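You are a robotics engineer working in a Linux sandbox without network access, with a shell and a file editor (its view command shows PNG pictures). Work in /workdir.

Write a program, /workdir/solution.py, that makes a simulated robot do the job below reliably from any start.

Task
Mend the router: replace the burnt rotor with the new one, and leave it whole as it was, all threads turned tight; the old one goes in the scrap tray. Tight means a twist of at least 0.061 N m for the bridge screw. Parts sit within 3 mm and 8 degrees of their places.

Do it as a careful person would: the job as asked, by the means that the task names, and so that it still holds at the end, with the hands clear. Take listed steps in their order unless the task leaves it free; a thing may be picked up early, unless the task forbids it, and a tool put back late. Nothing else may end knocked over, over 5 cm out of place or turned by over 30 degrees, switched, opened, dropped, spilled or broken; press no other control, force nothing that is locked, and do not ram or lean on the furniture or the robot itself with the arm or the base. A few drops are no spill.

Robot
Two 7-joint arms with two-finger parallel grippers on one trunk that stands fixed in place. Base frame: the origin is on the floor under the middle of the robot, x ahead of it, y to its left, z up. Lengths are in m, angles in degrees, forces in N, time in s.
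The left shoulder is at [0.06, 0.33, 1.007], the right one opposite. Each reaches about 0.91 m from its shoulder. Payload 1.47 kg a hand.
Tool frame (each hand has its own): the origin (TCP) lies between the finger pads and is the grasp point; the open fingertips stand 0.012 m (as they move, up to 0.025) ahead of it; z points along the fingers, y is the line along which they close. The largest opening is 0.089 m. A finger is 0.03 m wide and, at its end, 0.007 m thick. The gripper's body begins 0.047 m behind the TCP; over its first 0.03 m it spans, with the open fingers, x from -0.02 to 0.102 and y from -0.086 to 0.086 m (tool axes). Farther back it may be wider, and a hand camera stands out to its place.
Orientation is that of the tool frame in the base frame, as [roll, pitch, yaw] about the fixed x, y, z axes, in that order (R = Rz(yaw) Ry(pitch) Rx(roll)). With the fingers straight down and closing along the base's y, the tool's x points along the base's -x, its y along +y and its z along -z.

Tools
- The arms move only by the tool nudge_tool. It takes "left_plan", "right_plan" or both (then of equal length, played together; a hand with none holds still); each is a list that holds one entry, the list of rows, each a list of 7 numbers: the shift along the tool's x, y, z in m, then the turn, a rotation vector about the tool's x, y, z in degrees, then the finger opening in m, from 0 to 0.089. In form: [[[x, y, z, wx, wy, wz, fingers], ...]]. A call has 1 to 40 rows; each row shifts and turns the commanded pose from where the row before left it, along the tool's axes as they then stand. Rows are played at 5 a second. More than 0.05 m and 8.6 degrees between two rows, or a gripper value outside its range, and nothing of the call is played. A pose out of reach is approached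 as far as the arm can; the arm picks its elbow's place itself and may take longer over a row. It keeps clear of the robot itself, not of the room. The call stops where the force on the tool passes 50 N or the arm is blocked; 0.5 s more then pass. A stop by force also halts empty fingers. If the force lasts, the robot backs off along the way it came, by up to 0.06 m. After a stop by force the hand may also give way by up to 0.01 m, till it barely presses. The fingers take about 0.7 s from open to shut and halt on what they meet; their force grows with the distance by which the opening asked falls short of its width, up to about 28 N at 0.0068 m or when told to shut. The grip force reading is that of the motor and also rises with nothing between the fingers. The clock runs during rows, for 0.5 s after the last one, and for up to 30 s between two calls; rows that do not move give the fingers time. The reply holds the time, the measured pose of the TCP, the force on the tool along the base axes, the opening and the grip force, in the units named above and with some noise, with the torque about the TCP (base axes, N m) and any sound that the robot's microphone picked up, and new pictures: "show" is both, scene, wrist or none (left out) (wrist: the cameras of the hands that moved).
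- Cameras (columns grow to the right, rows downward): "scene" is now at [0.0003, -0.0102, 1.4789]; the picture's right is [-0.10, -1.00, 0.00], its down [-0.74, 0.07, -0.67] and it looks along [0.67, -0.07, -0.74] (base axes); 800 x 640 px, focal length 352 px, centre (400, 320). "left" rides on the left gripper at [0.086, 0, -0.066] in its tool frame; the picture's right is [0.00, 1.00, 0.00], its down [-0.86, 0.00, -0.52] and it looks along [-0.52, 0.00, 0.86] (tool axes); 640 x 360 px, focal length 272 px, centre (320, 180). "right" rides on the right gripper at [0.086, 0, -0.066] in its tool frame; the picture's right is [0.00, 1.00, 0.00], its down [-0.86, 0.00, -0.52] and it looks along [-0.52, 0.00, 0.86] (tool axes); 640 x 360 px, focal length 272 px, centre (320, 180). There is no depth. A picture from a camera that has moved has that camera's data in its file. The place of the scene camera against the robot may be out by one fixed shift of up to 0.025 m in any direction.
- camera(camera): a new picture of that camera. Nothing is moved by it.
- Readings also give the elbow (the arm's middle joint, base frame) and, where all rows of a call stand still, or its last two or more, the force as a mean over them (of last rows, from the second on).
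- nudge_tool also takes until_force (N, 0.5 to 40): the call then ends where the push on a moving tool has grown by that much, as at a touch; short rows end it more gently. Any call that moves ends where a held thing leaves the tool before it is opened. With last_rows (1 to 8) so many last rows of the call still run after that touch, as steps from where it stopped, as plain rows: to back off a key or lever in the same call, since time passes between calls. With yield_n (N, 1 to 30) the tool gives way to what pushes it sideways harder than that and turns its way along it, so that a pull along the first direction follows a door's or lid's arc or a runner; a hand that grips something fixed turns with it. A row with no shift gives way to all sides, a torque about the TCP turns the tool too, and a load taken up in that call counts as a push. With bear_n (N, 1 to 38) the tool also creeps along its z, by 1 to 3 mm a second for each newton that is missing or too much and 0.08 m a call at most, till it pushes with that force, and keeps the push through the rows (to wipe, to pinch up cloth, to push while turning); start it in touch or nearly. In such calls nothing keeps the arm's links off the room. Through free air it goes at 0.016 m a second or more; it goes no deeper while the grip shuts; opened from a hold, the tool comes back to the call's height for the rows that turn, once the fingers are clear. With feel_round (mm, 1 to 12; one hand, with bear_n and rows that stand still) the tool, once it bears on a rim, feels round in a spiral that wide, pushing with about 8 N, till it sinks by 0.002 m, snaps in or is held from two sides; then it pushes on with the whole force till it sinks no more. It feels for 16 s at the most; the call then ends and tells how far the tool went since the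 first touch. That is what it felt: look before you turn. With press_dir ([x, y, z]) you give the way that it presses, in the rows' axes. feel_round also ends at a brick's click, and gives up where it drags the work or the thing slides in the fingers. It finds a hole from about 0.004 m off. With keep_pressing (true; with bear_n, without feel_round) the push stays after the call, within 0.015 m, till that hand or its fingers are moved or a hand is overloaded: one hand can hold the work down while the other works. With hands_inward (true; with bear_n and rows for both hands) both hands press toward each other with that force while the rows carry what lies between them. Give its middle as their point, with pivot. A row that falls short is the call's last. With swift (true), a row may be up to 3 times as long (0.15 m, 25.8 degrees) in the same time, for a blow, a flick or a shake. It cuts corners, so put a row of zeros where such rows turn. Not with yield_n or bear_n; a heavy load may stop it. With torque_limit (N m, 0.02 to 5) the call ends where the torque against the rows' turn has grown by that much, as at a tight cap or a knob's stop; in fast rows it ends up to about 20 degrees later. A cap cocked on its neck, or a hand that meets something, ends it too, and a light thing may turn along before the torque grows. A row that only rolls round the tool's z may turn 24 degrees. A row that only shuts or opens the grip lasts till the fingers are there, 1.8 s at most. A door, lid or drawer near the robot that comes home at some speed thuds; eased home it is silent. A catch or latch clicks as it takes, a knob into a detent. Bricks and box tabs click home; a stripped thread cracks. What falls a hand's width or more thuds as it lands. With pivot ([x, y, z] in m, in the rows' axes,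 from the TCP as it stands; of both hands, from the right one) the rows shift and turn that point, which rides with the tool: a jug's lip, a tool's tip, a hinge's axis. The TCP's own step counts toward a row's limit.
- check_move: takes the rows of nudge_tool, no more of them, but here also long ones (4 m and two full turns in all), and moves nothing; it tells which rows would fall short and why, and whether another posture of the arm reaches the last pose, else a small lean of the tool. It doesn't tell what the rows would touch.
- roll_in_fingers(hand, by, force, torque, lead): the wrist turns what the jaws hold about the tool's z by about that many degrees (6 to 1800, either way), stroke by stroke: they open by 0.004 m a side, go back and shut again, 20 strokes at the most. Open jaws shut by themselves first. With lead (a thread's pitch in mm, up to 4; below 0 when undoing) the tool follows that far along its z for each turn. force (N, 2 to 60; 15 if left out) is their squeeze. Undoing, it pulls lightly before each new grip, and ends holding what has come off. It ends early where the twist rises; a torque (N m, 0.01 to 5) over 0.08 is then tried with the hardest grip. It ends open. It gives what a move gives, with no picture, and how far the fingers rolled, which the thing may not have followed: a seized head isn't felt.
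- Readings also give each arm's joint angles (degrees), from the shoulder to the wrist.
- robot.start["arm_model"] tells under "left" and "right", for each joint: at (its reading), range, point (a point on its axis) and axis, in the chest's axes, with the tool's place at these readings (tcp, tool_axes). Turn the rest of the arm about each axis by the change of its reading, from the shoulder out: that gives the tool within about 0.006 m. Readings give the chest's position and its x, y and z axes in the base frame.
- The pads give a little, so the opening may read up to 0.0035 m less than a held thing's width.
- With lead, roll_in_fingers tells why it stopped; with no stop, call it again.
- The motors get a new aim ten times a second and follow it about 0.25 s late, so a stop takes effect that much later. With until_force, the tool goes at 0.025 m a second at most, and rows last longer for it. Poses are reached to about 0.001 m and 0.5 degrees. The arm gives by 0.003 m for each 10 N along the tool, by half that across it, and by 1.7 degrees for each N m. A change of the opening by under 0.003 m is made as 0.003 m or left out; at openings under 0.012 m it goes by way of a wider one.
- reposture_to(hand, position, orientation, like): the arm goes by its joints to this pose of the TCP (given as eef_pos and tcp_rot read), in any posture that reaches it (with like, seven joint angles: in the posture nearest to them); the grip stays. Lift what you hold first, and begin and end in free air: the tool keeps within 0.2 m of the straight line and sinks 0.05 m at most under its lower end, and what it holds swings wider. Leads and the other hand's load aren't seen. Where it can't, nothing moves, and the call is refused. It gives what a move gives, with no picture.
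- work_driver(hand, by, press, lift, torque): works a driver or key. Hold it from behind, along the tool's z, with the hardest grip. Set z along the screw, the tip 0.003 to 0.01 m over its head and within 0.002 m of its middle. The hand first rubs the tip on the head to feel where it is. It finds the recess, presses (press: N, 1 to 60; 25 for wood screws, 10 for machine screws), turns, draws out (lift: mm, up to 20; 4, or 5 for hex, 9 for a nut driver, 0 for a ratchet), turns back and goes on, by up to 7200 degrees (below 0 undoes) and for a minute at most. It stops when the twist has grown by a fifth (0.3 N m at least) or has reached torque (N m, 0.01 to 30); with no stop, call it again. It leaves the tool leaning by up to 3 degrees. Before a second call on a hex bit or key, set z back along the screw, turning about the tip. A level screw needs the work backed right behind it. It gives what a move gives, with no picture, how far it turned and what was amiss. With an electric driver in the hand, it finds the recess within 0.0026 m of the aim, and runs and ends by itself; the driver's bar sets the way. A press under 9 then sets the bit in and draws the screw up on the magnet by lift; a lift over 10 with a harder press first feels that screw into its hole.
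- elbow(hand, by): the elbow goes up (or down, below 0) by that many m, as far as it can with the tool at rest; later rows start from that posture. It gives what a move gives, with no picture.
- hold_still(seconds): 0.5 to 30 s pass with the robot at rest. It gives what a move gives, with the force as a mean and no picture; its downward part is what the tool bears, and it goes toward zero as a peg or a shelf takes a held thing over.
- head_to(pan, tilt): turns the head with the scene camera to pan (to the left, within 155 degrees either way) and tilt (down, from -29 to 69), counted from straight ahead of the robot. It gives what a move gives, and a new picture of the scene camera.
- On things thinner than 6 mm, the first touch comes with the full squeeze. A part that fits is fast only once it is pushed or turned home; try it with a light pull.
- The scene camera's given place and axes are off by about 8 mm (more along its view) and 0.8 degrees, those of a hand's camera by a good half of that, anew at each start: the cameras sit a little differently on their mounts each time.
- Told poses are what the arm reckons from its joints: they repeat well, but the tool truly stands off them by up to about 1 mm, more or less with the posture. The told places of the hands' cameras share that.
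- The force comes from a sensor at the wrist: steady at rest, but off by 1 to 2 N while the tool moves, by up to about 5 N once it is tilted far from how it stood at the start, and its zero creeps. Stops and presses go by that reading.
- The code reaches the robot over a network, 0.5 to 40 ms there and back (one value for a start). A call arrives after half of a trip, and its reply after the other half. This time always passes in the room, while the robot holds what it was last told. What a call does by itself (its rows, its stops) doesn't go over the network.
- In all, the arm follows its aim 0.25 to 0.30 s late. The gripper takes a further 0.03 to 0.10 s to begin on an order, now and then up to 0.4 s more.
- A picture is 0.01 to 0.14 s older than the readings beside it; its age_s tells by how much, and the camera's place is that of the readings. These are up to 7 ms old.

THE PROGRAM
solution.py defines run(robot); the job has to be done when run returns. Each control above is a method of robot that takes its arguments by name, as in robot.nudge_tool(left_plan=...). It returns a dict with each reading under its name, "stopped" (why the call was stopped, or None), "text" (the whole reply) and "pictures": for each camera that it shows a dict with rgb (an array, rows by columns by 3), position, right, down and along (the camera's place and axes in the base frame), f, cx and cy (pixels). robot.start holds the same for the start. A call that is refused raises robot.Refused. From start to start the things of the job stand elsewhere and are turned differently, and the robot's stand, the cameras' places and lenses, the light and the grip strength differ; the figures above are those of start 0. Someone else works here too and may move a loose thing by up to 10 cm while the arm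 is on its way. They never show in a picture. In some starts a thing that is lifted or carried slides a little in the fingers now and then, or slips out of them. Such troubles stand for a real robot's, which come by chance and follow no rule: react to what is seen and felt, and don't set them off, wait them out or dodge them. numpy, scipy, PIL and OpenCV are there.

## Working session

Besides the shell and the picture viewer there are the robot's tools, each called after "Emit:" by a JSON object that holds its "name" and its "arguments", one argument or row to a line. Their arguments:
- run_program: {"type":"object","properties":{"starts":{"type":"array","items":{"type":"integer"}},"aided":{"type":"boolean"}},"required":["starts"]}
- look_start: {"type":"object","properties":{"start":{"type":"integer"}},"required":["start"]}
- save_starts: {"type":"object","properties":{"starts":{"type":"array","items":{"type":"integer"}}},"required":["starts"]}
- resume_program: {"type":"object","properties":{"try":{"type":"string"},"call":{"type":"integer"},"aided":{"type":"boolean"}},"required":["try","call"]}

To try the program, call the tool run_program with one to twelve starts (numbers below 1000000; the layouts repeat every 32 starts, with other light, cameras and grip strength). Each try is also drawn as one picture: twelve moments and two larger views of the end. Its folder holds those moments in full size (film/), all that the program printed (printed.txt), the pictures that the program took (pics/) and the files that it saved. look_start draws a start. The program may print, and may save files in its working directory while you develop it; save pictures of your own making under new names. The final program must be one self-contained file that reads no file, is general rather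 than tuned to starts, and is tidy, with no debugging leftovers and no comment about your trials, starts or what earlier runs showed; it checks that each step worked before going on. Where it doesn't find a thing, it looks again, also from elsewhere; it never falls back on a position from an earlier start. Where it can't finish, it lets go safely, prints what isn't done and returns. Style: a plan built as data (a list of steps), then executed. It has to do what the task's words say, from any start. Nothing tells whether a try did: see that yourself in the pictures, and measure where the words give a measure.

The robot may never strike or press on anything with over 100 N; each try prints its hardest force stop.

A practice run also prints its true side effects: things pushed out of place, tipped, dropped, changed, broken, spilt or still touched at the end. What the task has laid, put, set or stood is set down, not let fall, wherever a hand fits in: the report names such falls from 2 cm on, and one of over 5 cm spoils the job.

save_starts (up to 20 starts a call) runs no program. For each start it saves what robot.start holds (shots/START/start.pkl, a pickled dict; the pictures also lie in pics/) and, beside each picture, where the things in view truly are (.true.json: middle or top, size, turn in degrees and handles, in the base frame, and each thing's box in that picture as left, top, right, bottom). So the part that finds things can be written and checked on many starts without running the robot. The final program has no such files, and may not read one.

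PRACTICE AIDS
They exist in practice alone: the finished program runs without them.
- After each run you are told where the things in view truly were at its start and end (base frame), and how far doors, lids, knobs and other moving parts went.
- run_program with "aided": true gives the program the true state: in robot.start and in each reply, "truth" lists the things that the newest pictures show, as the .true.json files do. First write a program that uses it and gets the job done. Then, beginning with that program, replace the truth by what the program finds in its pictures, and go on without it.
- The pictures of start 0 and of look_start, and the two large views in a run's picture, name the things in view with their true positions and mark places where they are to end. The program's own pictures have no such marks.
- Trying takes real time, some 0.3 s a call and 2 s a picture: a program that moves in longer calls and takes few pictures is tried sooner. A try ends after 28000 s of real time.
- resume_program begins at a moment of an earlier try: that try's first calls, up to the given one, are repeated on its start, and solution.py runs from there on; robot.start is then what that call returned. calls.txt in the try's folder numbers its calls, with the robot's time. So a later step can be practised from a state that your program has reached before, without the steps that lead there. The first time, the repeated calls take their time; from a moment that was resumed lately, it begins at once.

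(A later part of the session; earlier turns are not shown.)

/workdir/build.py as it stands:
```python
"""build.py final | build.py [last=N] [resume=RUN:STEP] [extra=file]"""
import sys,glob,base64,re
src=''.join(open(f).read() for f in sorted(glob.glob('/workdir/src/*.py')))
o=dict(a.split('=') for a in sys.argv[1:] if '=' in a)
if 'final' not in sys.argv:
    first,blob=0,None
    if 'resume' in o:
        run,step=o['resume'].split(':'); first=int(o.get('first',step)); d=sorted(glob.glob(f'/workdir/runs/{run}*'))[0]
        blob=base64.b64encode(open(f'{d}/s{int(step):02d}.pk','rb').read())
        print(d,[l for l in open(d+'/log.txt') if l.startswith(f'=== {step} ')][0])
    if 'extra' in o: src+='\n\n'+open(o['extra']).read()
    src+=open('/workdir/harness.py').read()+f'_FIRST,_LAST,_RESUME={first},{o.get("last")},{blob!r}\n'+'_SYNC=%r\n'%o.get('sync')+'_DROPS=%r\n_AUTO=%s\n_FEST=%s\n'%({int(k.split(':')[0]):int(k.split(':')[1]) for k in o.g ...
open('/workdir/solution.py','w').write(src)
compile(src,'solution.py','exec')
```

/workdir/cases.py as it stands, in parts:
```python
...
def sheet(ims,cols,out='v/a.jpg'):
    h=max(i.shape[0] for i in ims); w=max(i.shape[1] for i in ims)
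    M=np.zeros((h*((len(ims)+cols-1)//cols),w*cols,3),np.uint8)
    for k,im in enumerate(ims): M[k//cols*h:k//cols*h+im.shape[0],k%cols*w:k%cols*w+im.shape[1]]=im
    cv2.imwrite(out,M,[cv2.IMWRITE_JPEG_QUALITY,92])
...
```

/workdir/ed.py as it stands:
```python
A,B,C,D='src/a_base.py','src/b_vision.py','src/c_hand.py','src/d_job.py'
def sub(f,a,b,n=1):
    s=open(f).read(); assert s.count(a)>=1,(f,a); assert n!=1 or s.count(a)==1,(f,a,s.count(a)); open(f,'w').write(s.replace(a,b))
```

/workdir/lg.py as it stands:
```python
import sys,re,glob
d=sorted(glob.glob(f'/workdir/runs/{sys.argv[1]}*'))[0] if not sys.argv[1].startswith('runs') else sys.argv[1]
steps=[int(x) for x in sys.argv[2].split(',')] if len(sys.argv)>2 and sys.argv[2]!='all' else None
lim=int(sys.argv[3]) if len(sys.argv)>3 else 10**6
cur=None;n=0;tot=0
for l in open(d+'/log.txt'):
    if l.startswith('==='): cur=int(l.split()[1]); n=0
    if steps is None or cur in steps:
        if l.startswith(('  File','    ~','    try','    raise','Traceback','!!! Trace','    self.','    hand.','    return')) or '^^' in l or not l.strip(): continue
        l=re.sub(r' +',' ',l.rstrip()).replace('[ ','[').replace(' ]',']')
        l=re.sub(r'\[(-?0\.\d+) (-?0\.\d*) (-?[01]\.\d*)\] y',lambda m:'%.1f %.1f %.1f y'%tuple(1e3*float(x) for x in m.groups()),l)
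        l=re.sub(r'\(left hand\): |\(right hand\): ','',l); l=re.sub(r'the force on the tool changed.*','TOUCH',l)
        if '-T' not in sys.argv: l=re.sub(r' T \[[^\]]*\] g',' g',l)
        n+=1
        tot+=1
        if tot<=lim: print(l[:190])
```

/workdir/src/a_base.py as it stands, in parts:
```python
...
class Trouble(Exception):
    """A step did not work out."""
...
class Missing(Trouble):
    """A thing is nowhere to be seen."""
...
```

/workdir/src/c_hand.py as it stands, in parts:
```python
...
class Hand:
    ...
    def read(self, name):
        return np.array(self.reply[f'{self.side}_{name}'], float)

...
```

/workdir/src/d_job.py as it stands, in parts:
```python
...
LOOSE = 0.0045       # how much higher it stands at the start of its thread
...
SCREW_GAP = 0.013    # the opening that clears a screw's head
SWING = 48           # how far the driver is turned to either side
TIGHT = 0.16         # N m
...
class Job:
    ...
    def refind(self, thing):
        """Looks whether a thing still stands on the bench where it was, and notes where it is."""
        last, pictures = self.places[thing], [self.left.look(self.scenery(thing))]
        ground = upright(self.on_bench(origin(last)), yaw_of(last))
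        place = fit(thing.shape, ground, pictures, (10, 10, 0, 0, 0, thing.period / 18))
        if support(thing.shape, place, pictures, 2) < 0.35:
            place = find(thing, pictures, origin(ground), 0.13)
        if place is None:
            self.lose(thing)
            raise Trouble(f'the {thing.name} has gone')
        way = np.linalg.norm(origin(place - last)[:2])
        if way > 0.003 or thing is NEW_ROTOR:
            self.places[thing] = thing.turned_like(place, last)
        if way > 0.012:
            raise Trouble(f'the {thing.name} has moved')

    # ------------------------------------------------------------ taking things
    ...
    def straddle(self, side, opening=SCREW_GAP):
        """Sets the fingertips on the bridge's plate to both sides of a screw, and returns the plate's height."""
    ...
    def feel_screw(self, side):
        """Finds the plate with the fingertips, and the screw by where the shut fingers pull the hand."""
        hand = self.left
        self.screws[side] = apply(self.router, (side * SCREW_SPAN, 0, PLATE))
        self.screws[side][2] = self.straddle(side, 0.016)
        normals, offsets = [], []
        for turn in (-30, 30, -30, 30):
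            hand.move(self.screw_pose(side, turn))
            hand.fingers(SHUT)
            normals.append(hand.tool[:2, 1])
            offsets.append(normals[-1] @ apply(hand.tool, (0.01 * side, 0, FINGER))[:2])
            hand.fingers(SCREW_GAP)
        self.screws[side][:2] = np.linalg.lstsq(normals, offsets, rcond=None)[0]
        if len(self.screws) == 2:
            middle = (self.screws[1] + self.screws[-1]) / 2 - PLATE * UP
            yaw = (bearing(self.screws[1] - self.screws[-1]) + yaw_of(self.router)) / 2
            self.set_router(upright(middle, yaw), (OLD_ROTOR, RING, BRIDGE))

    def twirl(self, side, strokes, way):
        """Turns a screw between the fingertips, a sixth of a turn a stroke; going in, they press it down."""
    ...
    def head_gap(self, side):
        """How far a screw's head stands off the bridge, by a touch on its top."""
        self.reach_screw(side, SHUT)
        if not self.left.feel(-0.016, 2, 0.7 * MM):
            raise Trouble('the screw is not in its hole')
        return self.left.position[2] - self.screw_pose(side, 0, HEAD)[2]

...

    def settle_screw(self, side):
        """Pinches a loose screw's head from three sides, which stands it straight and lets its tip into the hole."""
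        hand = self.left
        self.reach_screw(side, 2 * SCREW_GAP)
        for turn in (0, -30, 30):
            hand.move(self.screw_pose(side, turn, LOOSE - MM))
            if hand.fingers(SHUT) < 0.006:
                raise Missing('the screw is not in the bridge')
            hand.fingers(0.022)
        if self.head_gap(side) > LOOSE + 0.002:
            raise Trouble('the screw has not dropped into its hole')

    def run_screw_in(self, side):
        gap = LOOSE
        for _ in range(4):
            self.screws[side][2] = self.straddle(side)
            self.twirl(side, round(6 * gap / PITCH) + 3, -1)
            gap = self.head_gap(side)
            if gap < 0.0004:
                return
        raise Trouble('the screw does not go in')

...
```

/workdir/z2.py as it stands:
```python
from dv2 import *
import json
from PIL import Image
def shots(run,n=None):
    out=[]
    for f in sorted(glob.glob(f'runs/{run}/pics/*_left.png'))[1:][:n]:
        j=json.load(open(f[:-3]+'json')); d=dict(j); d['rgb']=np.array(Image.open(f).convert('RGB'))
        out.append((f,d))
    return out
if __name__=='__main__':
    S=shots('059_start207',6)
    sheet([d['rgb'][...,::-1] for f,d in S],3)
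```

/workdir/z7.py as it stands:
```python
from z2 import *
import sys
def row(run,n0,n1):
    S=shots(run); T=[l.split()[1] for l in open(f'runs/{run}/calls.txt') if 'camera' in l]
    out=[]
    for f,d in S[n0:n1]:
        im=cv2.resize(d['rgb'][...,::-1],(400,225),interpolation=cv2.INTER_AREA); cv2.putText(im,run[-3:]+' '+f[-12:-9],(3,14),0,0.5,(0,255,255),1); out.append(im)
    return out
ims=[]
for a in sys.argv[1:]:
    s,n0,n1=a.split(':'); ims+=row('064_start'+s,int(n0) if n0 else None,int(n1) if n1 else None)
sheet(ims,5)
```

View /workdir/v/a.jpg

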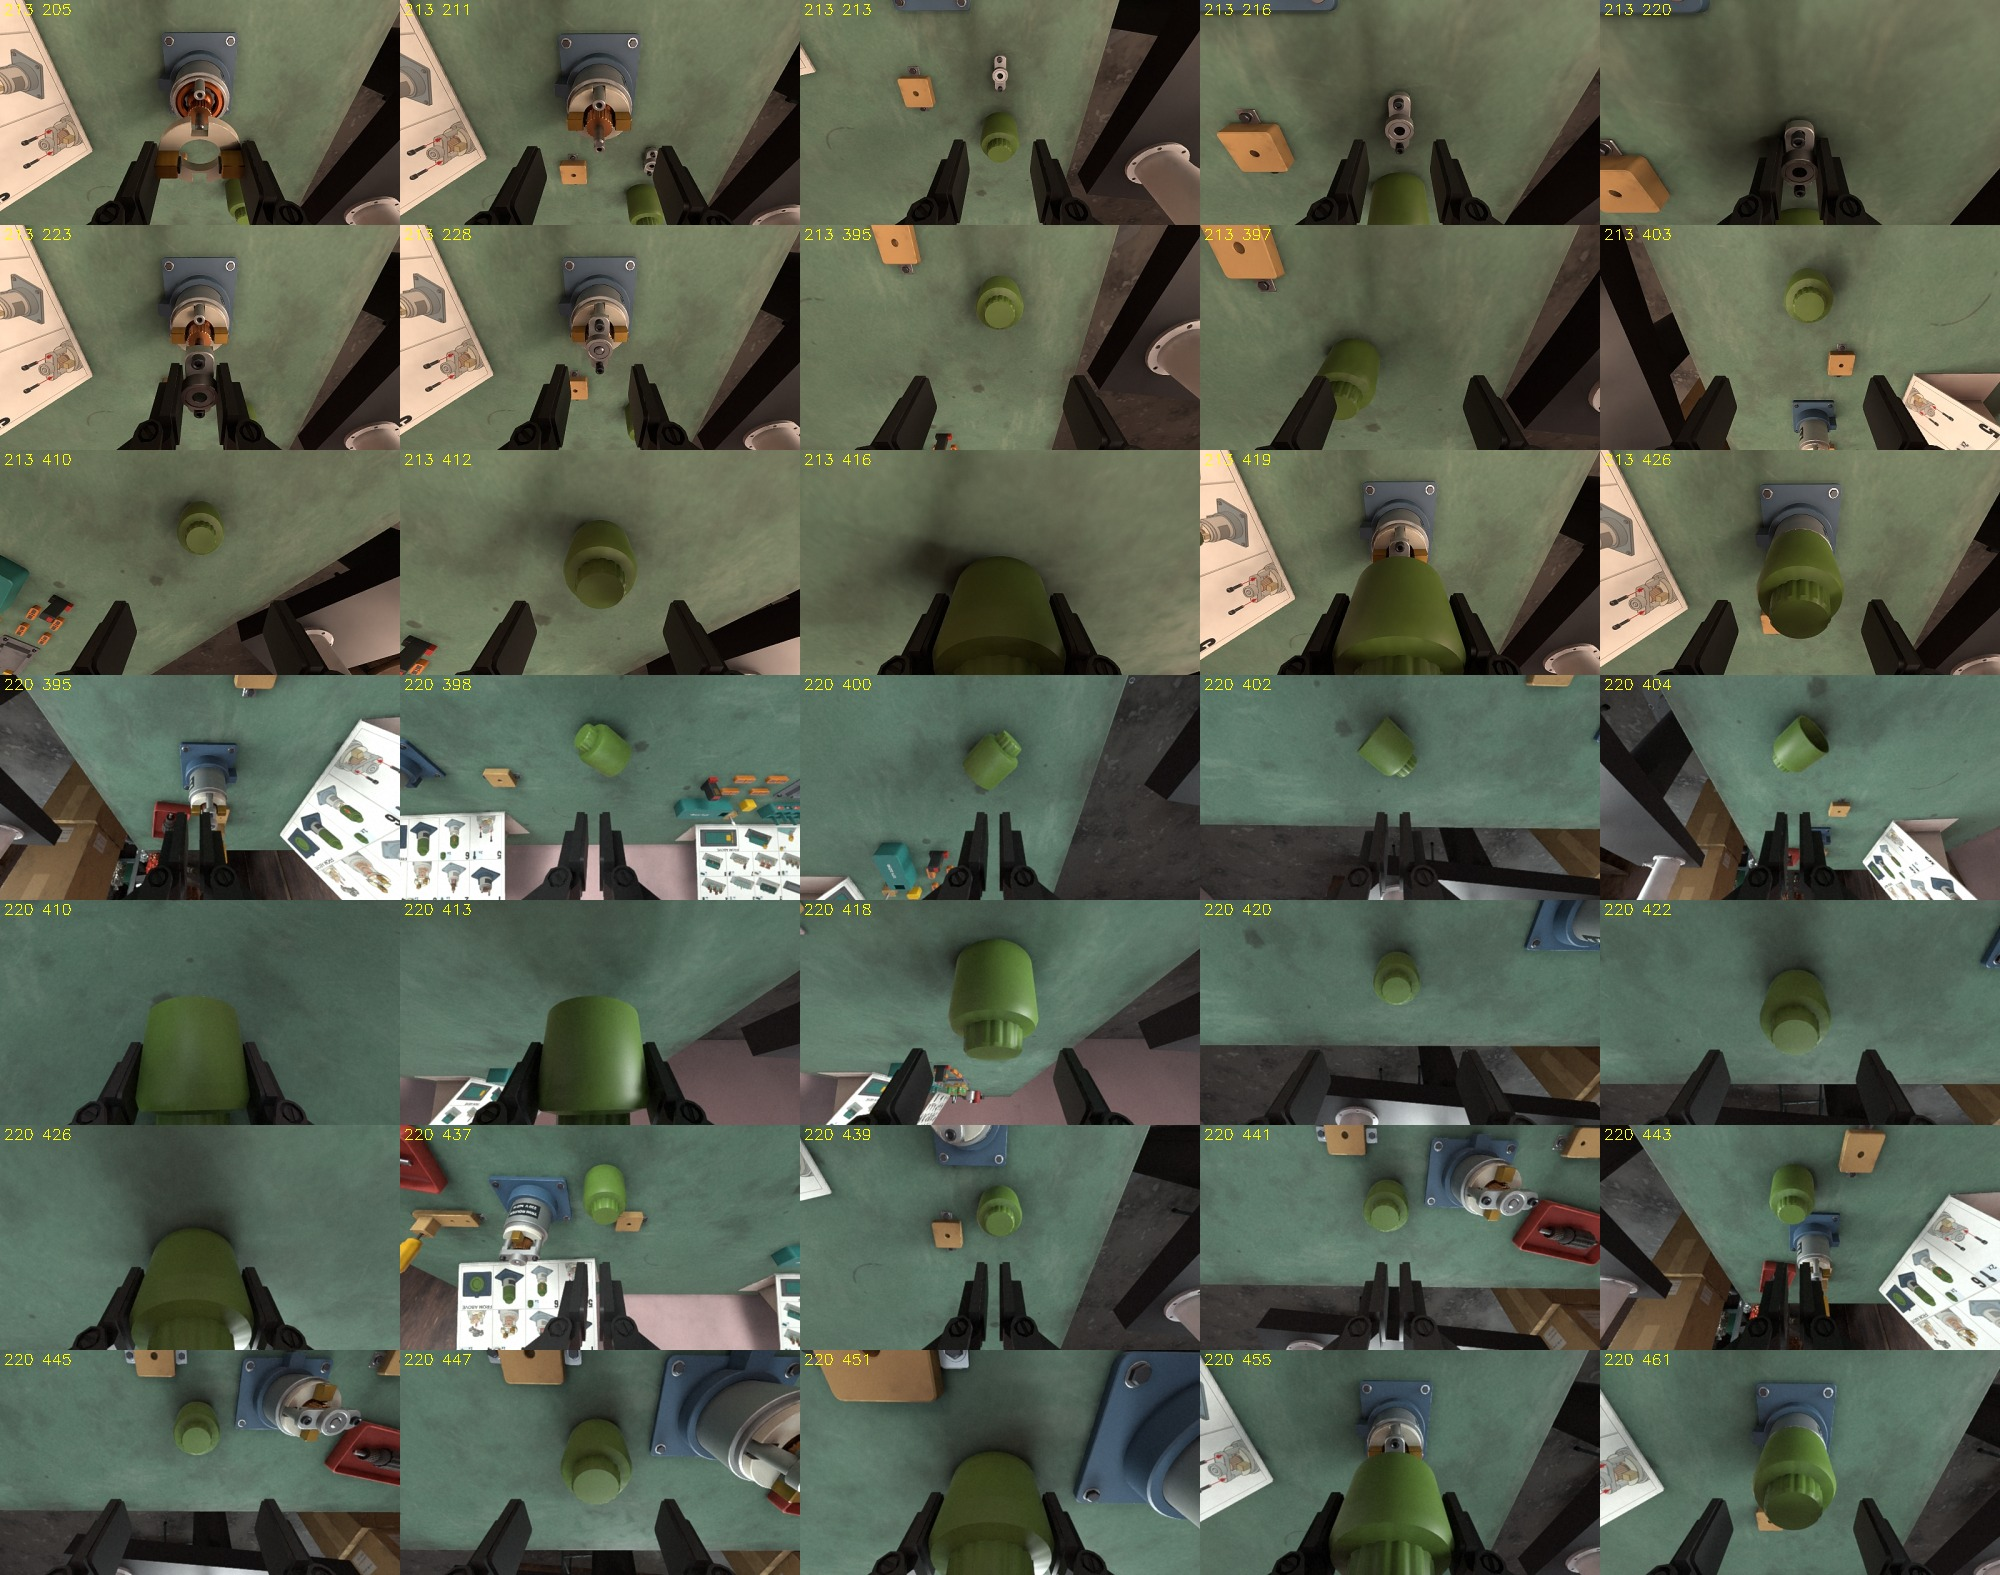

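```bash
cd /workdir && python z7.py 214:22:52 217:11:21 218:27:37 && cp v/a.jpg v/b.jpg && cat > z8.py <<'E'
from z2 import *
ims=[]
for s in range(212,224):
    f,d=shots(f'064_start{s}')[-2]
    im=cv2.resize(d['rgb'][60:220,240:400,::-1],(400,400),interpolation=cv2.INTER_CUBIC); cv2.putText(im,str(s),(3,16),0,0.6,(0,255,255),2); ims.append(im)
sheet(ims,4)
E
python z8.py; awk '$2>840' runs/064_start216/calls.txt | grep -v nudge; ls runs/064_start216/film
```

```text
378 1100.0 s reposture_to
379 1102.1 s reposture_to
380 1104.3 s reposture_to
430 1236.0 s camera
432 1243.7 s reposture_to
433 1245.8 s reposture_to
434 1248.1 s reposture_to
436 1252.6 s camera
438 1254.3 s camera
442 1262.5 s camera
445 1270.1 s camera
451 1289.3 s camera
458 1308.0 s reposture_to
459 1310.2 s reposture_to
00_0s.png
01_53s.png
02_90s.png
03_136s.png
04_196s.png
05_289s.png
06_412s.png
07_598s.png
08_819s.png
09_973s.png
10_1151s.png
11_1310s.png
```

View /workdir/v/b.jpg

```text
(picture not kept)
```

View /workdir/v/a.jpg

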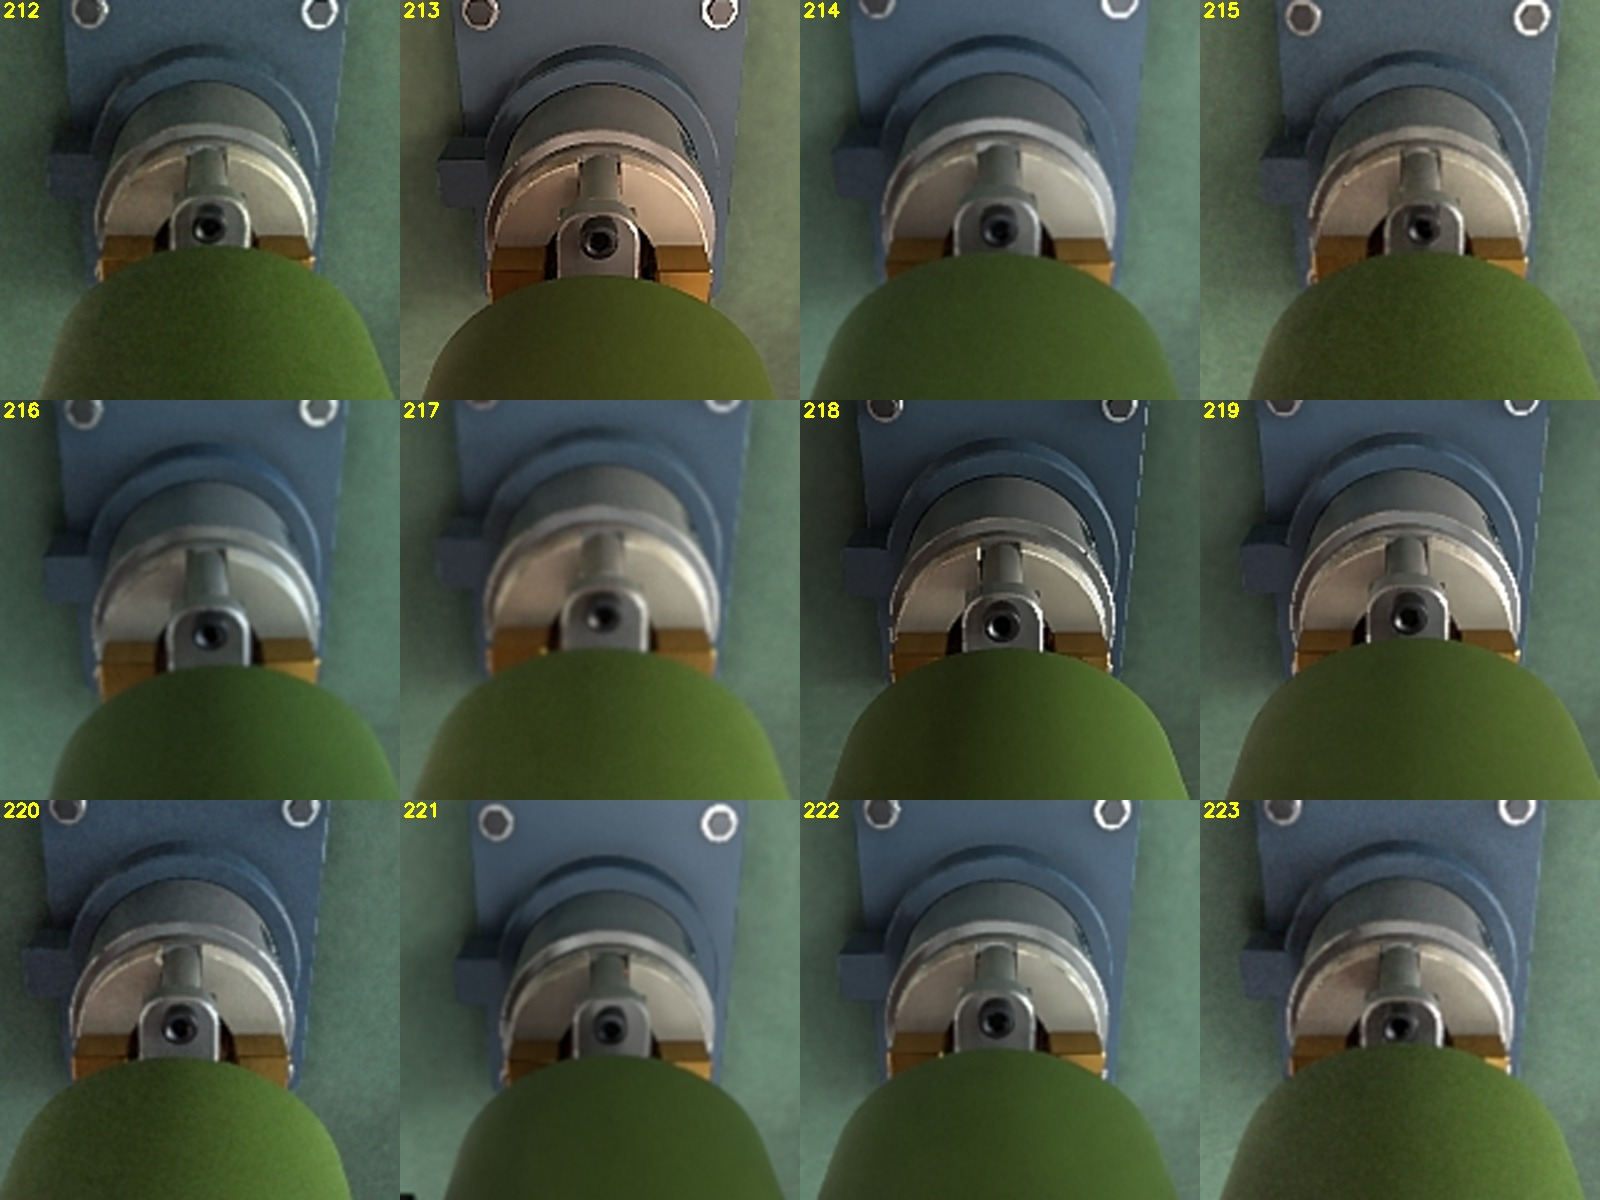

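View /workdir/runs/064_start216/film.png

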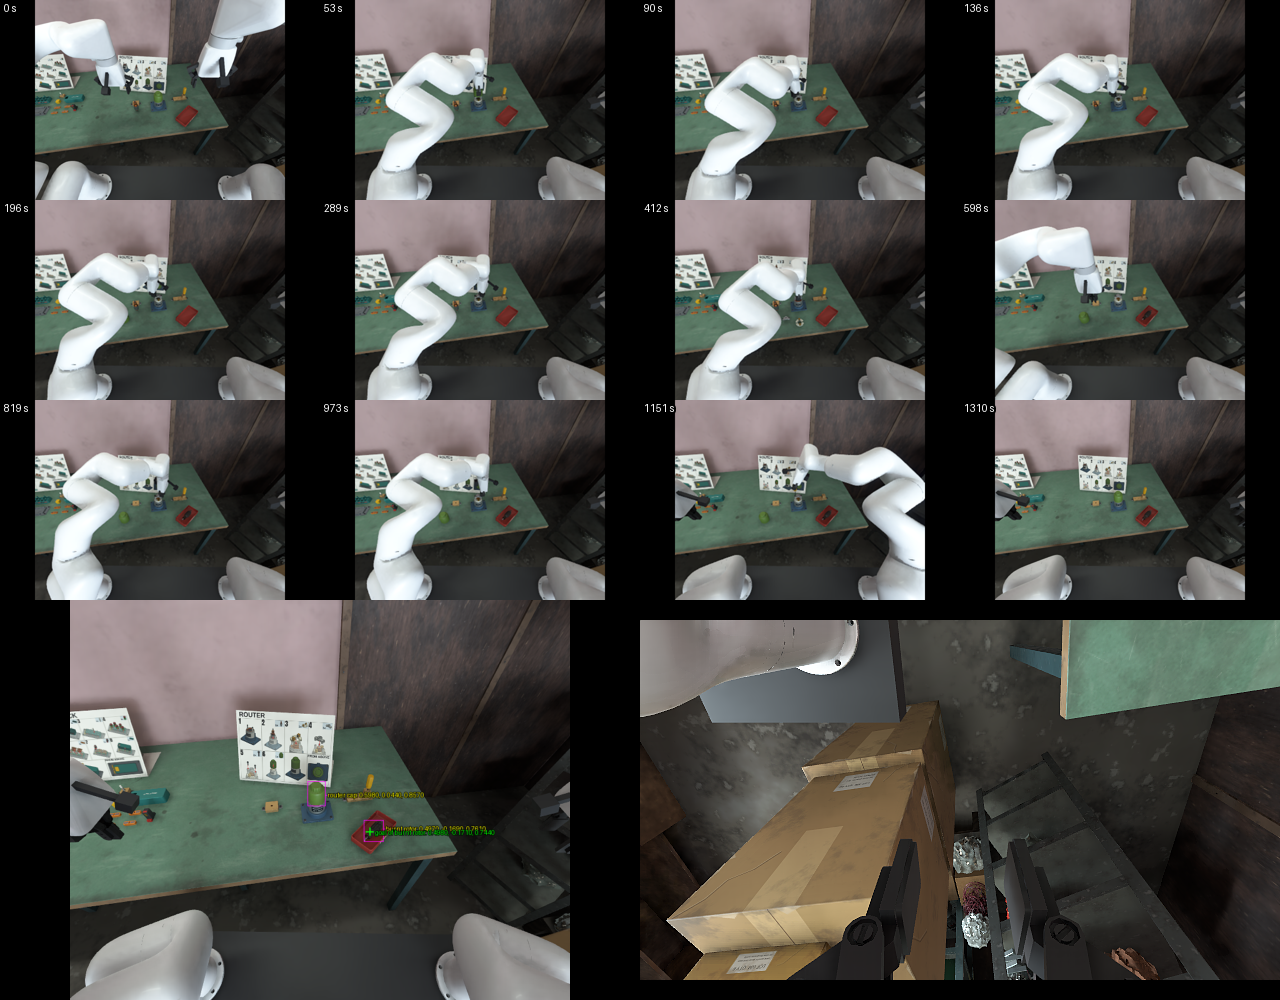

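```bash
cd /workdir; awk '$2>560 && $2<1105 {printf "%s:%s%s ", $1,$2,($4=="nudge_tool"?"":"["$4"]")}' runs/064_start216/calls.txt | fold -w 200; echo; echo; awk '$2>565 && $2<900 {printf "%s:%s%s ", $1,$2,($4=="nudge_tool"?"":"["$4"]")}' runs/064_start215/calls.txt | fold -w 200; echo; grep -h -A16 "^=== 1[23] " runs/062_start*/log.txt | grep -c xx; for r in runs/062_start*; do echo $r $(grep GAP $r/log.txt | awk '{print $2}'); done
```

```text
189:563.2 190:564.9 191:566.5 192:566.5[camera] 193:567.4 194:568.9 195:569.8 196:571.5 197:573.0 198:574.6 199:576.1 200:577.6 201:579.9 202:581.4 203:582.9 204:583.8 205:585.7 206:588.7 207:590.2 20
8:592.7 209:597.7 210:599.5[reposture_to] 211:604.2 212:605.2 213:606.7 214:607.6 215:609.1 216:610.6 217:612.1 218:613.8 219:615.3 220:617.6 221:619.2 222:620.7 223:621.6 224:623.5 225:626.4 226:627.
9 227:630.4 228:635.3 229:636.1[reposture_to] 230:640.8 231:641.7 232:643.2 233:644.1 234:645.8 235:647.3 236:648.9 237:650.4 238:651.9 239:654.2 240:655.7 241:657.2 242:658.1 243:660.0 244:663.1 245:
664.6 246:667.1 247:672.0 248:672.8[reposture_to] 249:677.5 250:678.4 251:679.9 252:680.8 253:682.5 254:684.1 255:685.6 256:687.1 257:688.6 258:690.9 259:692.4 260:694.0 261:694.9 262:696.8 263:699.9 
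264:701.4 265:703.9 266:708.8 267:709.6[reposture_to] 268:714.3 269:715.2 270:716.7 271:717.6 272:719.4 273:720.9 274:722.4 275:723.9 276:725.4 277:727.7 278:729.2 279:730.8 280:731.7 281:733.6 282:73
6.5 283:738.0 284:740.5 285:745.4 286:746.1[reposture_to] 287:750.8 288:751.8 289:753.3 290:754.2 291:755.7 292:757.2 293:758.7 294:760.4 295:762.0 296:764.3 297:766.0 298:767.5 299:768.4 300:770.3 30
1:773.4 302:774.9 303:777.4 304:782.3 305:783.0[reposture_to] 306:787.8 307:788.7 308:790.2 309:791.1 310:792.6 311:794.1 312:795.6 313:797.3 314:798.8 315:801.1 316:802.9 317:804.4 318:805.3 319:807.
2 320:810.9 321:811.9 322:813.4 323:814.3 324:815.8 325:817.3 326:818.8 327:820.5 328:822.0 329:824.4 330:826.1 331:827.6 332:828.5 333:830.4 334:834.2 335:835.1 336:836.7 337:843.1 338:844.0 339:845.
7 340:847.2 341:848.8 342:859.1 343:869.2 344:879.3 345:889.5 346:900.0 347:910.9 348:921.0 349:930.7 350:940.6 351:951.1 352:956.4 353:957.3 354:959.2 355:964.1 356:965.1 357:966.6 358:972.9 359:973.
9 360:975.4 361:976.9 362:978.4 363:988.6 364:999.1 365:1009.0 366:1019.5 367:1029.2 368:1039.7 369:1049.8 370:1059.9 371:1070.0 372:1080.2 373:1085.9 374:1086.8 375:1088.7 376:1093.8 377:1099.1 378:1
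100.0[reposture_to] 379:1102.1[reposture_to] 380:1104.3[reposture_to] 

184:567.7 185:569.2 186:570.8 187:570.8[camera] 188:571.8 189:573.4 190:574.4 191:576.0 192:577.5 193:579.1 194:580.9 195:582.4 196:584.8 197:586.4 198:588.0 199:588.9 200:590.9 201:594.5 202:595.5 20
3:597.1 204:598.1 205:599.6 206:601.2 207:602.8 208:604.4 209:605.9 210:608.3 211:610.1 212:611.6 213:612.6 214:614.6 215:618.2 216:619.2 217:620.8 218:627.3 219:628.2 220:629.8 221:631.4 222:632.9 22
3:643.0 224:653.3 225:663.5 226:673.7 227:683.9 228:694.0 229:704.2 230:715.0 231:725.1 232:735.3 233:740.7 234:741.6 235:743.6 236:748.6 237:749.6 238:751.1 239:757.5 240:758.5 241:760.1 242:761.6 24
3:763.2 244:773.4 245:783.6 246:794.2 247:803.8 248:814.1 249:824.3 250:834.9 251:845.0 252:855.2 253:865.4 254:871.1 255:872.1 256:874.1 257:879.0 258:884.6 259:885.7[reposture_to] 260:887.9[repostur
e_to] 261:890.0[reposture_to] 262:896.6 263:898.0 
0
runs/062_start201 4.60 4.40 -0.50 -0.60
runs/062_start207 4.80 4.60 -0.70 -0.60
runs/062_start210 4.40 4.70 -0.60 -0.40
runs/062_start211 4.60 4.50 -0.80 -0.30
runs/062_start301 4.60 4.60 -0.60 -0.50
runs/062_start339 4.10 4.40 -0.50 -0.30
```

```bash
cd /workdir && cat > z9.py <<'E'
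import glob,re,ast
n=0
for f in sorted(glob.glob('runs/0[2-5]*_start*/log.txt')):
    L=open(f).read().split('\n'); idx=[i for i,l in enumerate(L) if re.match(r'=== \d+ run the first screw in',l)]
    if not idx: continue
    prev=[l for l in L[max(0,idx[0]-40):idx[0]+10] if 'T bridge screw' in l]
    if not prev: continue
    n+=1; v=ast.literal_eval(prev[-1].split('screw')[1].strip())
    if any(0.8605<s[2]<0.87 for s in v):
        print(f[5:-8],[(s[2],s[4]) for s in v])
        last=None
        for l in L[idx[0]:idx[0]+140]:
            if 'T bridge screw' in l:
                w=[(s[2],s[4]) for s in ast.literal_eval(l.split('screw')[1].strip())]
                if w!=last: print('      ',who,w)
                last=w
                if len(w)==2 and all(s[0]<0.8605 for s in w): break
            elif re.match(r' *\d+ +\d',l): who=l.split()[0]+' '+l.split()[2]
            elif l.startswith('==='): who='start'
print(n)
E
python z9.py | head -80
```

```text
026_start9 [(0.862, 12), (0.862, 15)]
       219 run_screw_in.fingers [(0.862, 7), (0.862, 15)]
       220 run_screw_in.fingers [(0.862, 12), (0.862, 15)]
       222 run_screw_in.twirl [(0.859, 0), (0.862, 16)]
       223 run_screw_in.twirl [(0.858, 0), (0.861, 14)]
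       229 run_screw_in.twirl [(0.858, 0), (0.859, 0)]
036_start37 [(0.859, 0), (0.862, 16)]
       195 run_screw_in.fingers [(0.859, 0), (0.862, 16)]
       199 run_screw_in.twirl [(0.858, 0), (0.861, 13)]
       205 run_screw_in.twirl [(0.858, 0), (0.861, 12)]
       206 run_screw_in.twirl [(0.857, 0), (0.859, 0)]
036_start42 [(0.862, 16), (0.859, 0)]
       192 run_screw_in.fingers [(0.862, 16), (0.859, 0)]
       195 run_screw_in.twirl [(0.859, 0), (0.859, 0)]
036_start47 [(0.862, 13), (0.859, 0)]
       211 run_screw_in.fingers [(0.862, 13), (0.859, 0)]
       214 run_screw_in.twirl [(0.859, 0), (0.859, 0)]
038_start36 [(0.862, 13), (0.862, 15)]
       231 head_gap.feel [(0.862, 13), (0.862, 16)]
       232 reach_screw.move [(0.862, 13), (0.862, 15)]
       234 straddle.feel [(0.862, 13), (0.862, 16)]
       235 run_screw_in.fingers [(0.862, 17), (0.862, 16)]
       236 twirl.move [(0.862, 16), (0.862, 16)]
       237 run_screw_in.twirl [(0.859, 0), (0.862, 16)]
       238 run_screw_in.twirl [(0.858, 0), (0.862, 15)]
       239 run_screw_in.twirl [(0.858, 0), (0.862, 16)]
       240 run_screw_in.twirl [(0.857, 0), (0.862, 16)]
       241 run_screw_in.twirl [(0.857, 0), (0.862, 17)]
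       242 run_screw_in.twirl [(0.856, 0), (0.862, 17)]
       244 run_screw_in.twirl [(0.855, 0), (0.862, 17)]
       245 run_screw_in.twirl [(0.855, 0), (0.862, 16)]
       246 run_screw_in.twirl [(0.854, 0), (0.862, 16)]
       259 run_screw_in.twirl [(0.854, 0), (0.859, 0)]
038_start45 [(0.862, 16), (0.862, 17)]
       234 head_gap.feel [(0.862, 16), (0.862, 17)]
       237 straddle.feel [(0.862, 16), (0.862, 18)]
       238 run_screw_in.fingers [(0.862, 16), (0.862, 17)]
       239 twirl.move [(0.862, 15), (0.862, 16)]
       240 run_screw_in.twirl [(0.859, 0), (0.859, 0)]
038_start48 [(0.859, 0), (0.862, 18)]
       202 straddle.feel [(0.859, 0), (0.862, 18)]
       203 run_screw_in.fingers [(0.859, 0), (0.862, 17)]
       204 twirl.move [(0.859, 0), (0.862, 16)]
       206 run_screw_in.twirl [(0.858, 0), (0.861, 15)]
       207 run_screw_in.twirl [(0.858, 0), (0.859, 0)]
039_start36 [(0.862, 13), (0.862, 16)]
       196 head_gap.feel [(0.862, 15), (0.862, 17)]
       197 reach_screw.move [(0.862, 13), (0.862, 16)]
       199 straddle.feel [(0.862, 14), (0.862, 18)]
       201 straddle.fingers [(0.86, 1), (0.859, 0)]
039_start8 [(0.859, 0), (0.861, 16)]
       201 head_gap.feel [(0.859, 0), (0.861, 15)]
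       204 straddle.feel [(0.859, 0), (0.861, 16)]
       206 straddle.fingers [(0.859, 0), (0.859, 0)]
046_start23 [(0.859, 0), (0.862, 16)]
       240 straddle.feel [(0.859, 0), (0.862, 15)]
       242 straddle.fingers [(0.859, 0), (0.862, 16)]
       245 run_screw_in.twirl [(0.859, 0), (0.862, 17)]
       246 run_screw_in.twirl [(0.858, 0), (0.862, 16)]
       247 run_screw_in.twirl [(0.858, 0), (0.862, 17)]
       248 run_screw_in.twirl [(0.857, 0), (0.859, 0)]
047_start24 [(0.862, 14), (0.859, 0)]
       236 straddle.feel [(0.862, 15), (0.859, 0)]
       238 straddle.fingers [(0.862, 14), (0.859, 0)]
       239 straddle.fingers [(0.862, 15), (0.859, 0)]
       241 run_screw_in.twirl [(0.859, 0), (0.859, 0)]
051_start41 [(0.859, 0), (0.862, 15)]
       346 straddle.feel [(0.859, 0), (0.862, 17)]
       348 straddle.fingers [(0.859, 0), (0.862, 15)]
       351 run_screw_in.twirl [(0.859, 0), (0.862, 17)]
       352 run_screw_in.twirl [(0.858, 0), (0.859, 0)]
054_start139 [(0.859, 0), (0.862, 15)]
       192 straddle.feel [(0.862, 16), (0.862, 17)]
       194 straddle.fingers [(0.859, 0), (0.862, 15)]
       195 straddle.fingers [(0.859, 0), (0.862, 16)]
       197 run_screw_in.twirl [(0.859, 0), (0.862, 17)]
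       198 run_screw_in.twirl [(0.858, 0), (0.859, 14)]
055_start119 [(0.859, 0), (0.862, 14)]
       191 straddle.move [(0.859, 0), (0.862, 14)]
       195 run_screw_in.twirl [(0.859, 0), (0.862, 15)]
```

```bash
cd /workdir && for r in 038_start36 038_start45 039_start36 039_start8; do echo $r $(grep GAP runs/$r/log.txt | awk '{print $2}'); done; python - <<'E'
from ed import *
s=open(D).read()
a=s.index("    def settle_screw("); b=s.index("    def run_screw_in(")
s=s[:a]+'''    def settle_screw(self, side):
        """A loose screw that leans on the rim of its hole stands too high; a few strokes make it drop in."""
        for _ in range(4):
            if self.head_gap(side) < LOOSE + 0.0015:
                return
            self.straddle(side, SCREW_BERTH)
            self.twirl(side, 4, -1)
        raise Trouble('the screw does not drop into its hole')

'''+s[b:]
open(D,'w').write(s)
sub(D,"self.straddle(side, 0.016)","self.straddle(side, SCREW_BERTH)")
sub(D,"SWING = 48 ","SCREW_BERTH = 0.016  # the same for a head that may be off its place\nSWING = 48 ")
sub(D,"            raise Trouble('the screw is not in its hole')","            raise Missing('the screw is not in its hole')")
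sub(D,'''        if way > 0.012:
            raise Trouble(f'the {thing.name} has moved')''','''        if way > 0.012:
            self.fumbles.clear()
            raise Trouble(f'the {thing.name} has moved')''')
E
awk 'length>120{print FILENAME": "FNR}' src/*.py; diff old/src_064/d_job.py src/d_job.py; python build.py resume=056_start134:12 last=14
```

```text
038_start36 7.20 -0.90 7.60 -0.30
038_start45 7.70 0.00 4.40 4.40 -0.10
039_start36 7.60 -0.20 4.60 -0.20
039_start8 4.30 -0.50 4.70 -0.30
10a11
> SCREW_BERTH = 0.016  # the same for a head that may be off its place
279a281
>             self.fumbles.clear()
620c622
<         self.screws[side][2] = self.straddle(side, 0.016)
---
>         self.screws[side][2] = self.straddle(side, SCREW_BERTH)
660c662
<             raise Trouble('the screw is not in its hole')
---
>             raise Missing('the screw is not in its hole')
673,682c675,681
<         """Pinches a loose screw's head from three sides, which stands it straight and lets its tip into the hole."""
<         hand = self.left
<         self.reach_screw(side, 2 * SCREW_GAP)
<         for turn in (0, -30, 30):
<             hand.move(self.screw_pose(side, turn, LOOSE - MM))
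<             if hand.fingers(SHUT) < 0.006:
<                 raise Missing('the screw is not in the bridge')
<             hand.fingers(0.022)
<         if self.head_gap(side) > LOOSE + 0.002:
<             raise Trouble('the screw has not dropped into its hole')
---
>         """A loose screw that leans on the rim of its hole stands too high; a few strokes make it drop in."""
>         for _ in range(4):
>             if self.head_gap(side) < LOOSE + 0.0015:
>                 return
>             self.straddle(side, SCREW_BERTH)
>             self.twirl(side, 4, -1)
>         raise Trouble('the screw does not drop into its hole')
/workdir/runs/056_start134 === 12 run the first screw in (call 190, t 564)
```

Emit:
{"name": "resume_program", "arguments": {
  "try": "056_start134",
  "call": 190,
  "aided": true
}}

```text
start 134: the program ran to its end; ended at 577 s after 6 calls; force stops 0; side effects: rt screw1 is still touched; picture: runs/065_start134/film.png
truly, at the start (base frame, m): new rotor middle [0.582, 0.232, 0.8], turned -122.0 degrees; router cap middle [0.649, -0.006, 0.856], turned -81.0 degrees; scrap tray inside top [0.51, -0.213, 0.744], turned -72.0 degrees; scrap tray middle [0.51, -0.213, 0.754], turned -72.0 degrees
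truly, at the end (base frame, m): new rotor middle [0.649, -0.006, 0.81], turned -121.0 degrees; brush ring middle [0.649, -0.006, 0.835], turned -81.0 degrees; bearing bridge middle [0.649, -0.006, 0.858], turned -81.0 degrees; bridge screw middle [0.645, 0.017, 0.859], turned 144.0 degrees; bridge screw middle [0.652, -0.029, 0.859], turned 153.0 degrees; router cap middle [0.497, 0.29, 0.778], turned -81.0 degrees; burnt rotor middle [0.511, -0.209, 0.762], turned 18.0 degrees; scrap tray inside top [0.51, -0.213, 0.744], turned -72.0 degrees; hex screwdriver middle [0.732, -0.216, 0.808], turned -81.0 degrees; scrap tray middle [0.51, -0.213, 0.754], turned -72.0 degrees; leaflet middle [1.003, 0.004, 0.873], turned -92.0 degrees
The router is mended.
end: t 576.6 calls 196 pictures 0
```

```bash
cd /workdir && cp old/final_064.py solution.py; d=$(ls runs | tail -1); echo $d; python lg.py $d 12,13 60 | grep -v "new rotor" | cut -c1-140
```

```text
065_start134
=== 12 settle the first screw in its hole (call 190, t 0)
 191 565.0 reach_screw.move l n2 648.4 -6.8 926.3 y99 l-0 e [-0.2 0. 0.] F [-0.1 0.2 -0.2] g 0.0413
 192 566.5 reach_screw.move l n5 643.2 26.2 902.6 y99 l0 e [-0.3 0.4 -0.] F [-0.3 0.3 0.] g 0.0
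 193 570.5 head_gap.feel l n23 643.2 26.0 893.6 y99 l0 e [-0.3 0.2 7.] F [-0.2 0.2 0.6] g 0.0 17 TOUCH
 T bridge screw [(0.645, 0.017, 0.859, 144.0, 0), (0.651, -0.029, 0.862, 156.0, 14)]
 GAP 4.30
=== 13 settle the second screw in its hole (call 193, t 570)
 194 571.4 reach_screw.move l n2 643.3 25.8 902.6 y99 l0 e [-0.2 0. -0.] F [-0.3 0.1 0.1] g 0.0
 195 573.0 reach_screw.move l n5 653.8 -39.3 902.7 y99 l0 e [0.1 0.1 0.1] F [-0.1 0.2 -0.3] g 0.0
 196 576.6 head_gap.feel l n23 653.8 -39.4 893.7 y99 l0 e [0.1 -0. 7.1] F [-0.4 0.3 0.5] g 0.0 15 TOUCH
 T bearing bridge [(0.649, -0.006, 0.858, -81.0, 0)]
 T bridge screw [(0.645, 0.017, 0.859, 144.0, 0), (0.652, -0.029, 0.859, 153.0, 0)]
 GAP 4.40
```

```bash
cd /workdir && python build.py final && cp solution.py old/final_066.py && grep -c "harness\|truth\|pickle" solution.py
```

```text
0
```

Emit:
{"name": "run_program", "arguments": {
  "starts": [224,225,226,227,228,229,230,231,239,248]
}}

```text
start 224: the program ran to its end; ended at 1078 s after 323 calls; force stops 0; side effects: none; picture: runs/066_start224/film.png
truly, at the start (base frame, m): new rotor middle [0.631, 0.18, 0.8], turned 177.0 degrees; router cap middle [0.649, -0.006, 0.856], turned -81.0 degrees; scrap tray inside top [0.553, -0.302, 0.744], turned -63.0 degrees
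truly, at the end (base frame, m): router cap middle [0.649, -0.006, 0.856], turned -81.0 degrees; burnt rotor middle [0.551, -0.299, 0.762], turned 28.0 degrees; scrap tray inside top [0.553, -0.302, 0.744], turned -63.0 degrees
The router is mended.

start 225: the program ran to its end; ended at 1056 s after 322 calls; force stops 0; side effects: none; picture: runs/066_start225/film.png
truly, at the start (base frame, m): new rotor middle [0.499, 0.035, 0.8], turned 152.0 degrees; router cap middle [0.599, 0.044, 0.856], turned -81.0 degrees; scrap tray inside top [0.529, -0.123, 0.744], turned -73.0 degrees; scrap tray middle [0.529, -0.123, 0.754], turned -73.0 degrees; hex screwdriver middle [0.682, -0.166, 0.808], turned -81.0 degrees
truly, at the end (base frame, m): router cap middle [0.599, 0.044, 0.856], turned -81.0 degrees; burnt rotor middle [0.537, -0.114, 0.762], turned 17.0 degrees; scrap tray inside top [0.529, -0.123, 0.744], turned -73.0 degrees
The router is mended.

start 226: the program ran to its end; ended at 1101 s after 333 calls; force stops 0; side effects: none; picture: runs/066_start226/film.png
truly, at the start (base frame, m): new rotor middle [0.758, 0.012, 0.8], turned -115.0 degrees; router cap middle [0.649, 0.044, 0.856], turned -81.0 degrees; scrap tray inside top [0.586, -0.231, 0.744], turned -47.0 degrees
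truly, at the end (base frame, m): router cap middle [0.649, 0.044, 0.856], turned -80.0 degrees; burnt rotor middle [0.583, -0.227, 0.762], turned 43.0 degrees; scrap tray inside top [0.586, -0.231, 0.744], turned -47.0 degrees
The router is mended.

start 227: the program ran to its end; ended at 1352 s after 434 calls; force stops 0; side effects: none; picture: runs/066_start227/film.png
truly, at the start (base frame, m): new rotor middle [0.762, 0.309, 0.8], turned -72.0 degrees; router cap middle [0.699, 0.144, 0.856], turned -81.0 degrees; scrap tray inside top [0.576, -0.153, 0.744], turned -77.0 degrees; scrap tray middle [0.576, -0.153, 0.754], turned -77.0 degrees
truly, at the end (base frame, m): router cap middle [0.698, 0.144, 0.857], turned -81.0 degrees; burnt rotor middle [0.577, -0.15, 0.761], turned -167.0 degrees; scrap tray inside top [0.576, -0.153, 0.744], turned -77.0 degrees; large carton middle [0.161, -0.714, 0.768], turned -81.0 degrees
The router is mended.

start 228: the program ran to its end; ended at 1228 s after 377 calls; force stops 0; side effects: none; picture: runs/066_start228/film.png
truly, at the start (base frame, m): new rotor middle [0.699, 0.368, 0.8], turned -123.0 degrees; router cap middle [0.699, 0.144, 0.856], turned -81.0 degrees; scrap tray inside top [0.621, -0.109, 0.744], turned -71.0 degrees; scrap tray middle [0.621, -0.109, 0.754], turned -71.0 degrees
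truly, at the end (base frame, m): router cap middle [0.699, 0.144, 0.856], turned -81.0 degrees; burnt rotor middle [0.62, -0.102, 0.762], turned 19.0 degrees; scrap tray inside top [0.621, -0.109, 0.744], turned -71.0 degrees; large carton middle [0.161, -0.714, 0.768], turned -81.0 degrees
The router is mended.

start 229: the program ran to its end; ended at 1094 s after 338 calls; force stops 0; side effects: none; picture: runs/066_start229/film.png
truly, at the start (base frame, m): new rotor middle [0.662, -0.008, 0.8], turned -144.0 degrees; router cap middle [0.549, -0.006, 0.856], turned -81.0 degrees; scrap tray inside top [0.466, -0.197, 0.744], turned -111.0 degrees; scrap tray middle [0.466, -0.197, 0.754], turned -111.0 degrees; hex screwdriver middle [0.632, -0.216, 0.808], turned -81.0 degrees
truly, at the end (base frame, m): router cap middle [0.549, -0.006, 0.856], turned -81.0 degrees; burnt rotor middle [0.471, -0.194, 0.761], turned -22.0 degrees; scrap tray inside top [0.466, -0.197, 0.744], turned -111.0 degrees
The router is mended.

start 230: the program ran to its end; ended at 3512 s after 1663 calls; force stops 0; side effects: none; picture: runs/066_start230/film.png
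truly, at the start (base frame, m): new rotor middle [0.582, 0.232, 0.8], turned -122.0 degrees; router cap middle [0.649, -0.006, 0.856], turned -81.0 degrees; scrap tray inside top [0.51, -0.213, 0.744], turned -72.0 degrees; scrap tray middle [0.51, -0.213, 0.754], turned -72.0 degrees
truly, at the end (base frame, m): router cap middle [0.649, -0.006, 0.856], turned -81.0 degrees; burnt rotor middle [0.511, -0.206, 0.761], turned 18.0 degrees; scrap tray inside top [0.51, -0.213, 0.744], turned -72.0 degrees
The router is mended.

start 231: the program ran to its end; ended at 1101 s after 350 calls; force stops 0; side effects: none; picture: runs/066_start231/film.png
truly, at the start (base frame, m): new rotor middle [0.55, 0.06, 0.8], turned -14.0 degrees; router cap middle [0.549, 0.144, 0.856], turned -81.0 degrees; scrap tray inside top [0.532, -0.13, 0.744], turned -73.0 degrees; hex screwdriver middle [0.632, -0.065, 0.808], turned -81.0 degrees; scrap tray middle [0.532, -0.13, 0.754], turned -73.0 degrees
truly, at the end (base frame, m): router cap middle [0.549, 0.144, 0.856], turned -81.0 degrees; burnt rotor middle [0.533, -0.126, 0.761], turned 23.0 degrees; scrap tray inside top [0.532, -0.13, 0.744], turned -73.0 degrees
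The router is mended.

start 239: the program ran to its end; ended at 1089 s after 336 calls; force stops 0; side effects: none; picture: runs/066_start239/film.png
truly, at the start (base frame, m): new rotor middle [0.48, 0.246, 0.8], turned 160.0 degrees; router cap middle [0.549, 0.094, 0.856], turned -81.0 degrees; scrap tray inside top [0.463, -0.138, 0.744], turned -50.0 degrees; scrap tray middle [0.463, -0.138, 0.754], turned -50.0 degrees; hex screwdriver middle [0.632, -0.116, 0.808], turned -81.0 degrees
truly, at the end (base frame, m): router cap middle [0.549, 0.094, 0.856], turned -81.0 degrees; burnt rotor middle [0.461, -0.131, 0.762], turned 40.0 degrees; scrap tray inside top [0.463, -0.138, 0.744], turned -50.0 degrees
The router is mended.

start 248: the program ran to its end; ended at 1054 s after 322 calls; force stops 0; side effects: none; picture: runs/066_start248/film.png
truly, at the start (base frame, m): new rotor middle [0.55, 0.211, 0.8], turned 84.0 degrees; router cap middle [0.599, 0.044, 0.856], turned -81.0 degrees; scrap tray inside top [0.498, -0.171, 0.744], turned -43.0 degrees; scrap tray middle [0.498, -0.171, 0.754], turned -43.0 degrees; hex screwdriver middle [0.682, -0.166, 0.808], turned -81.0 degrees
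truly, at the end (base frame, m): router cap middle [0.599, 0.044, 0.857], turned -81.0 degrees; burnt rotor middle [0.493, -0.169, 0.761], turned -132.0 degrees; scrap tray inside top [0.498, -0.171, 0.744], turned -43.0 degrees
The router is mended.
```

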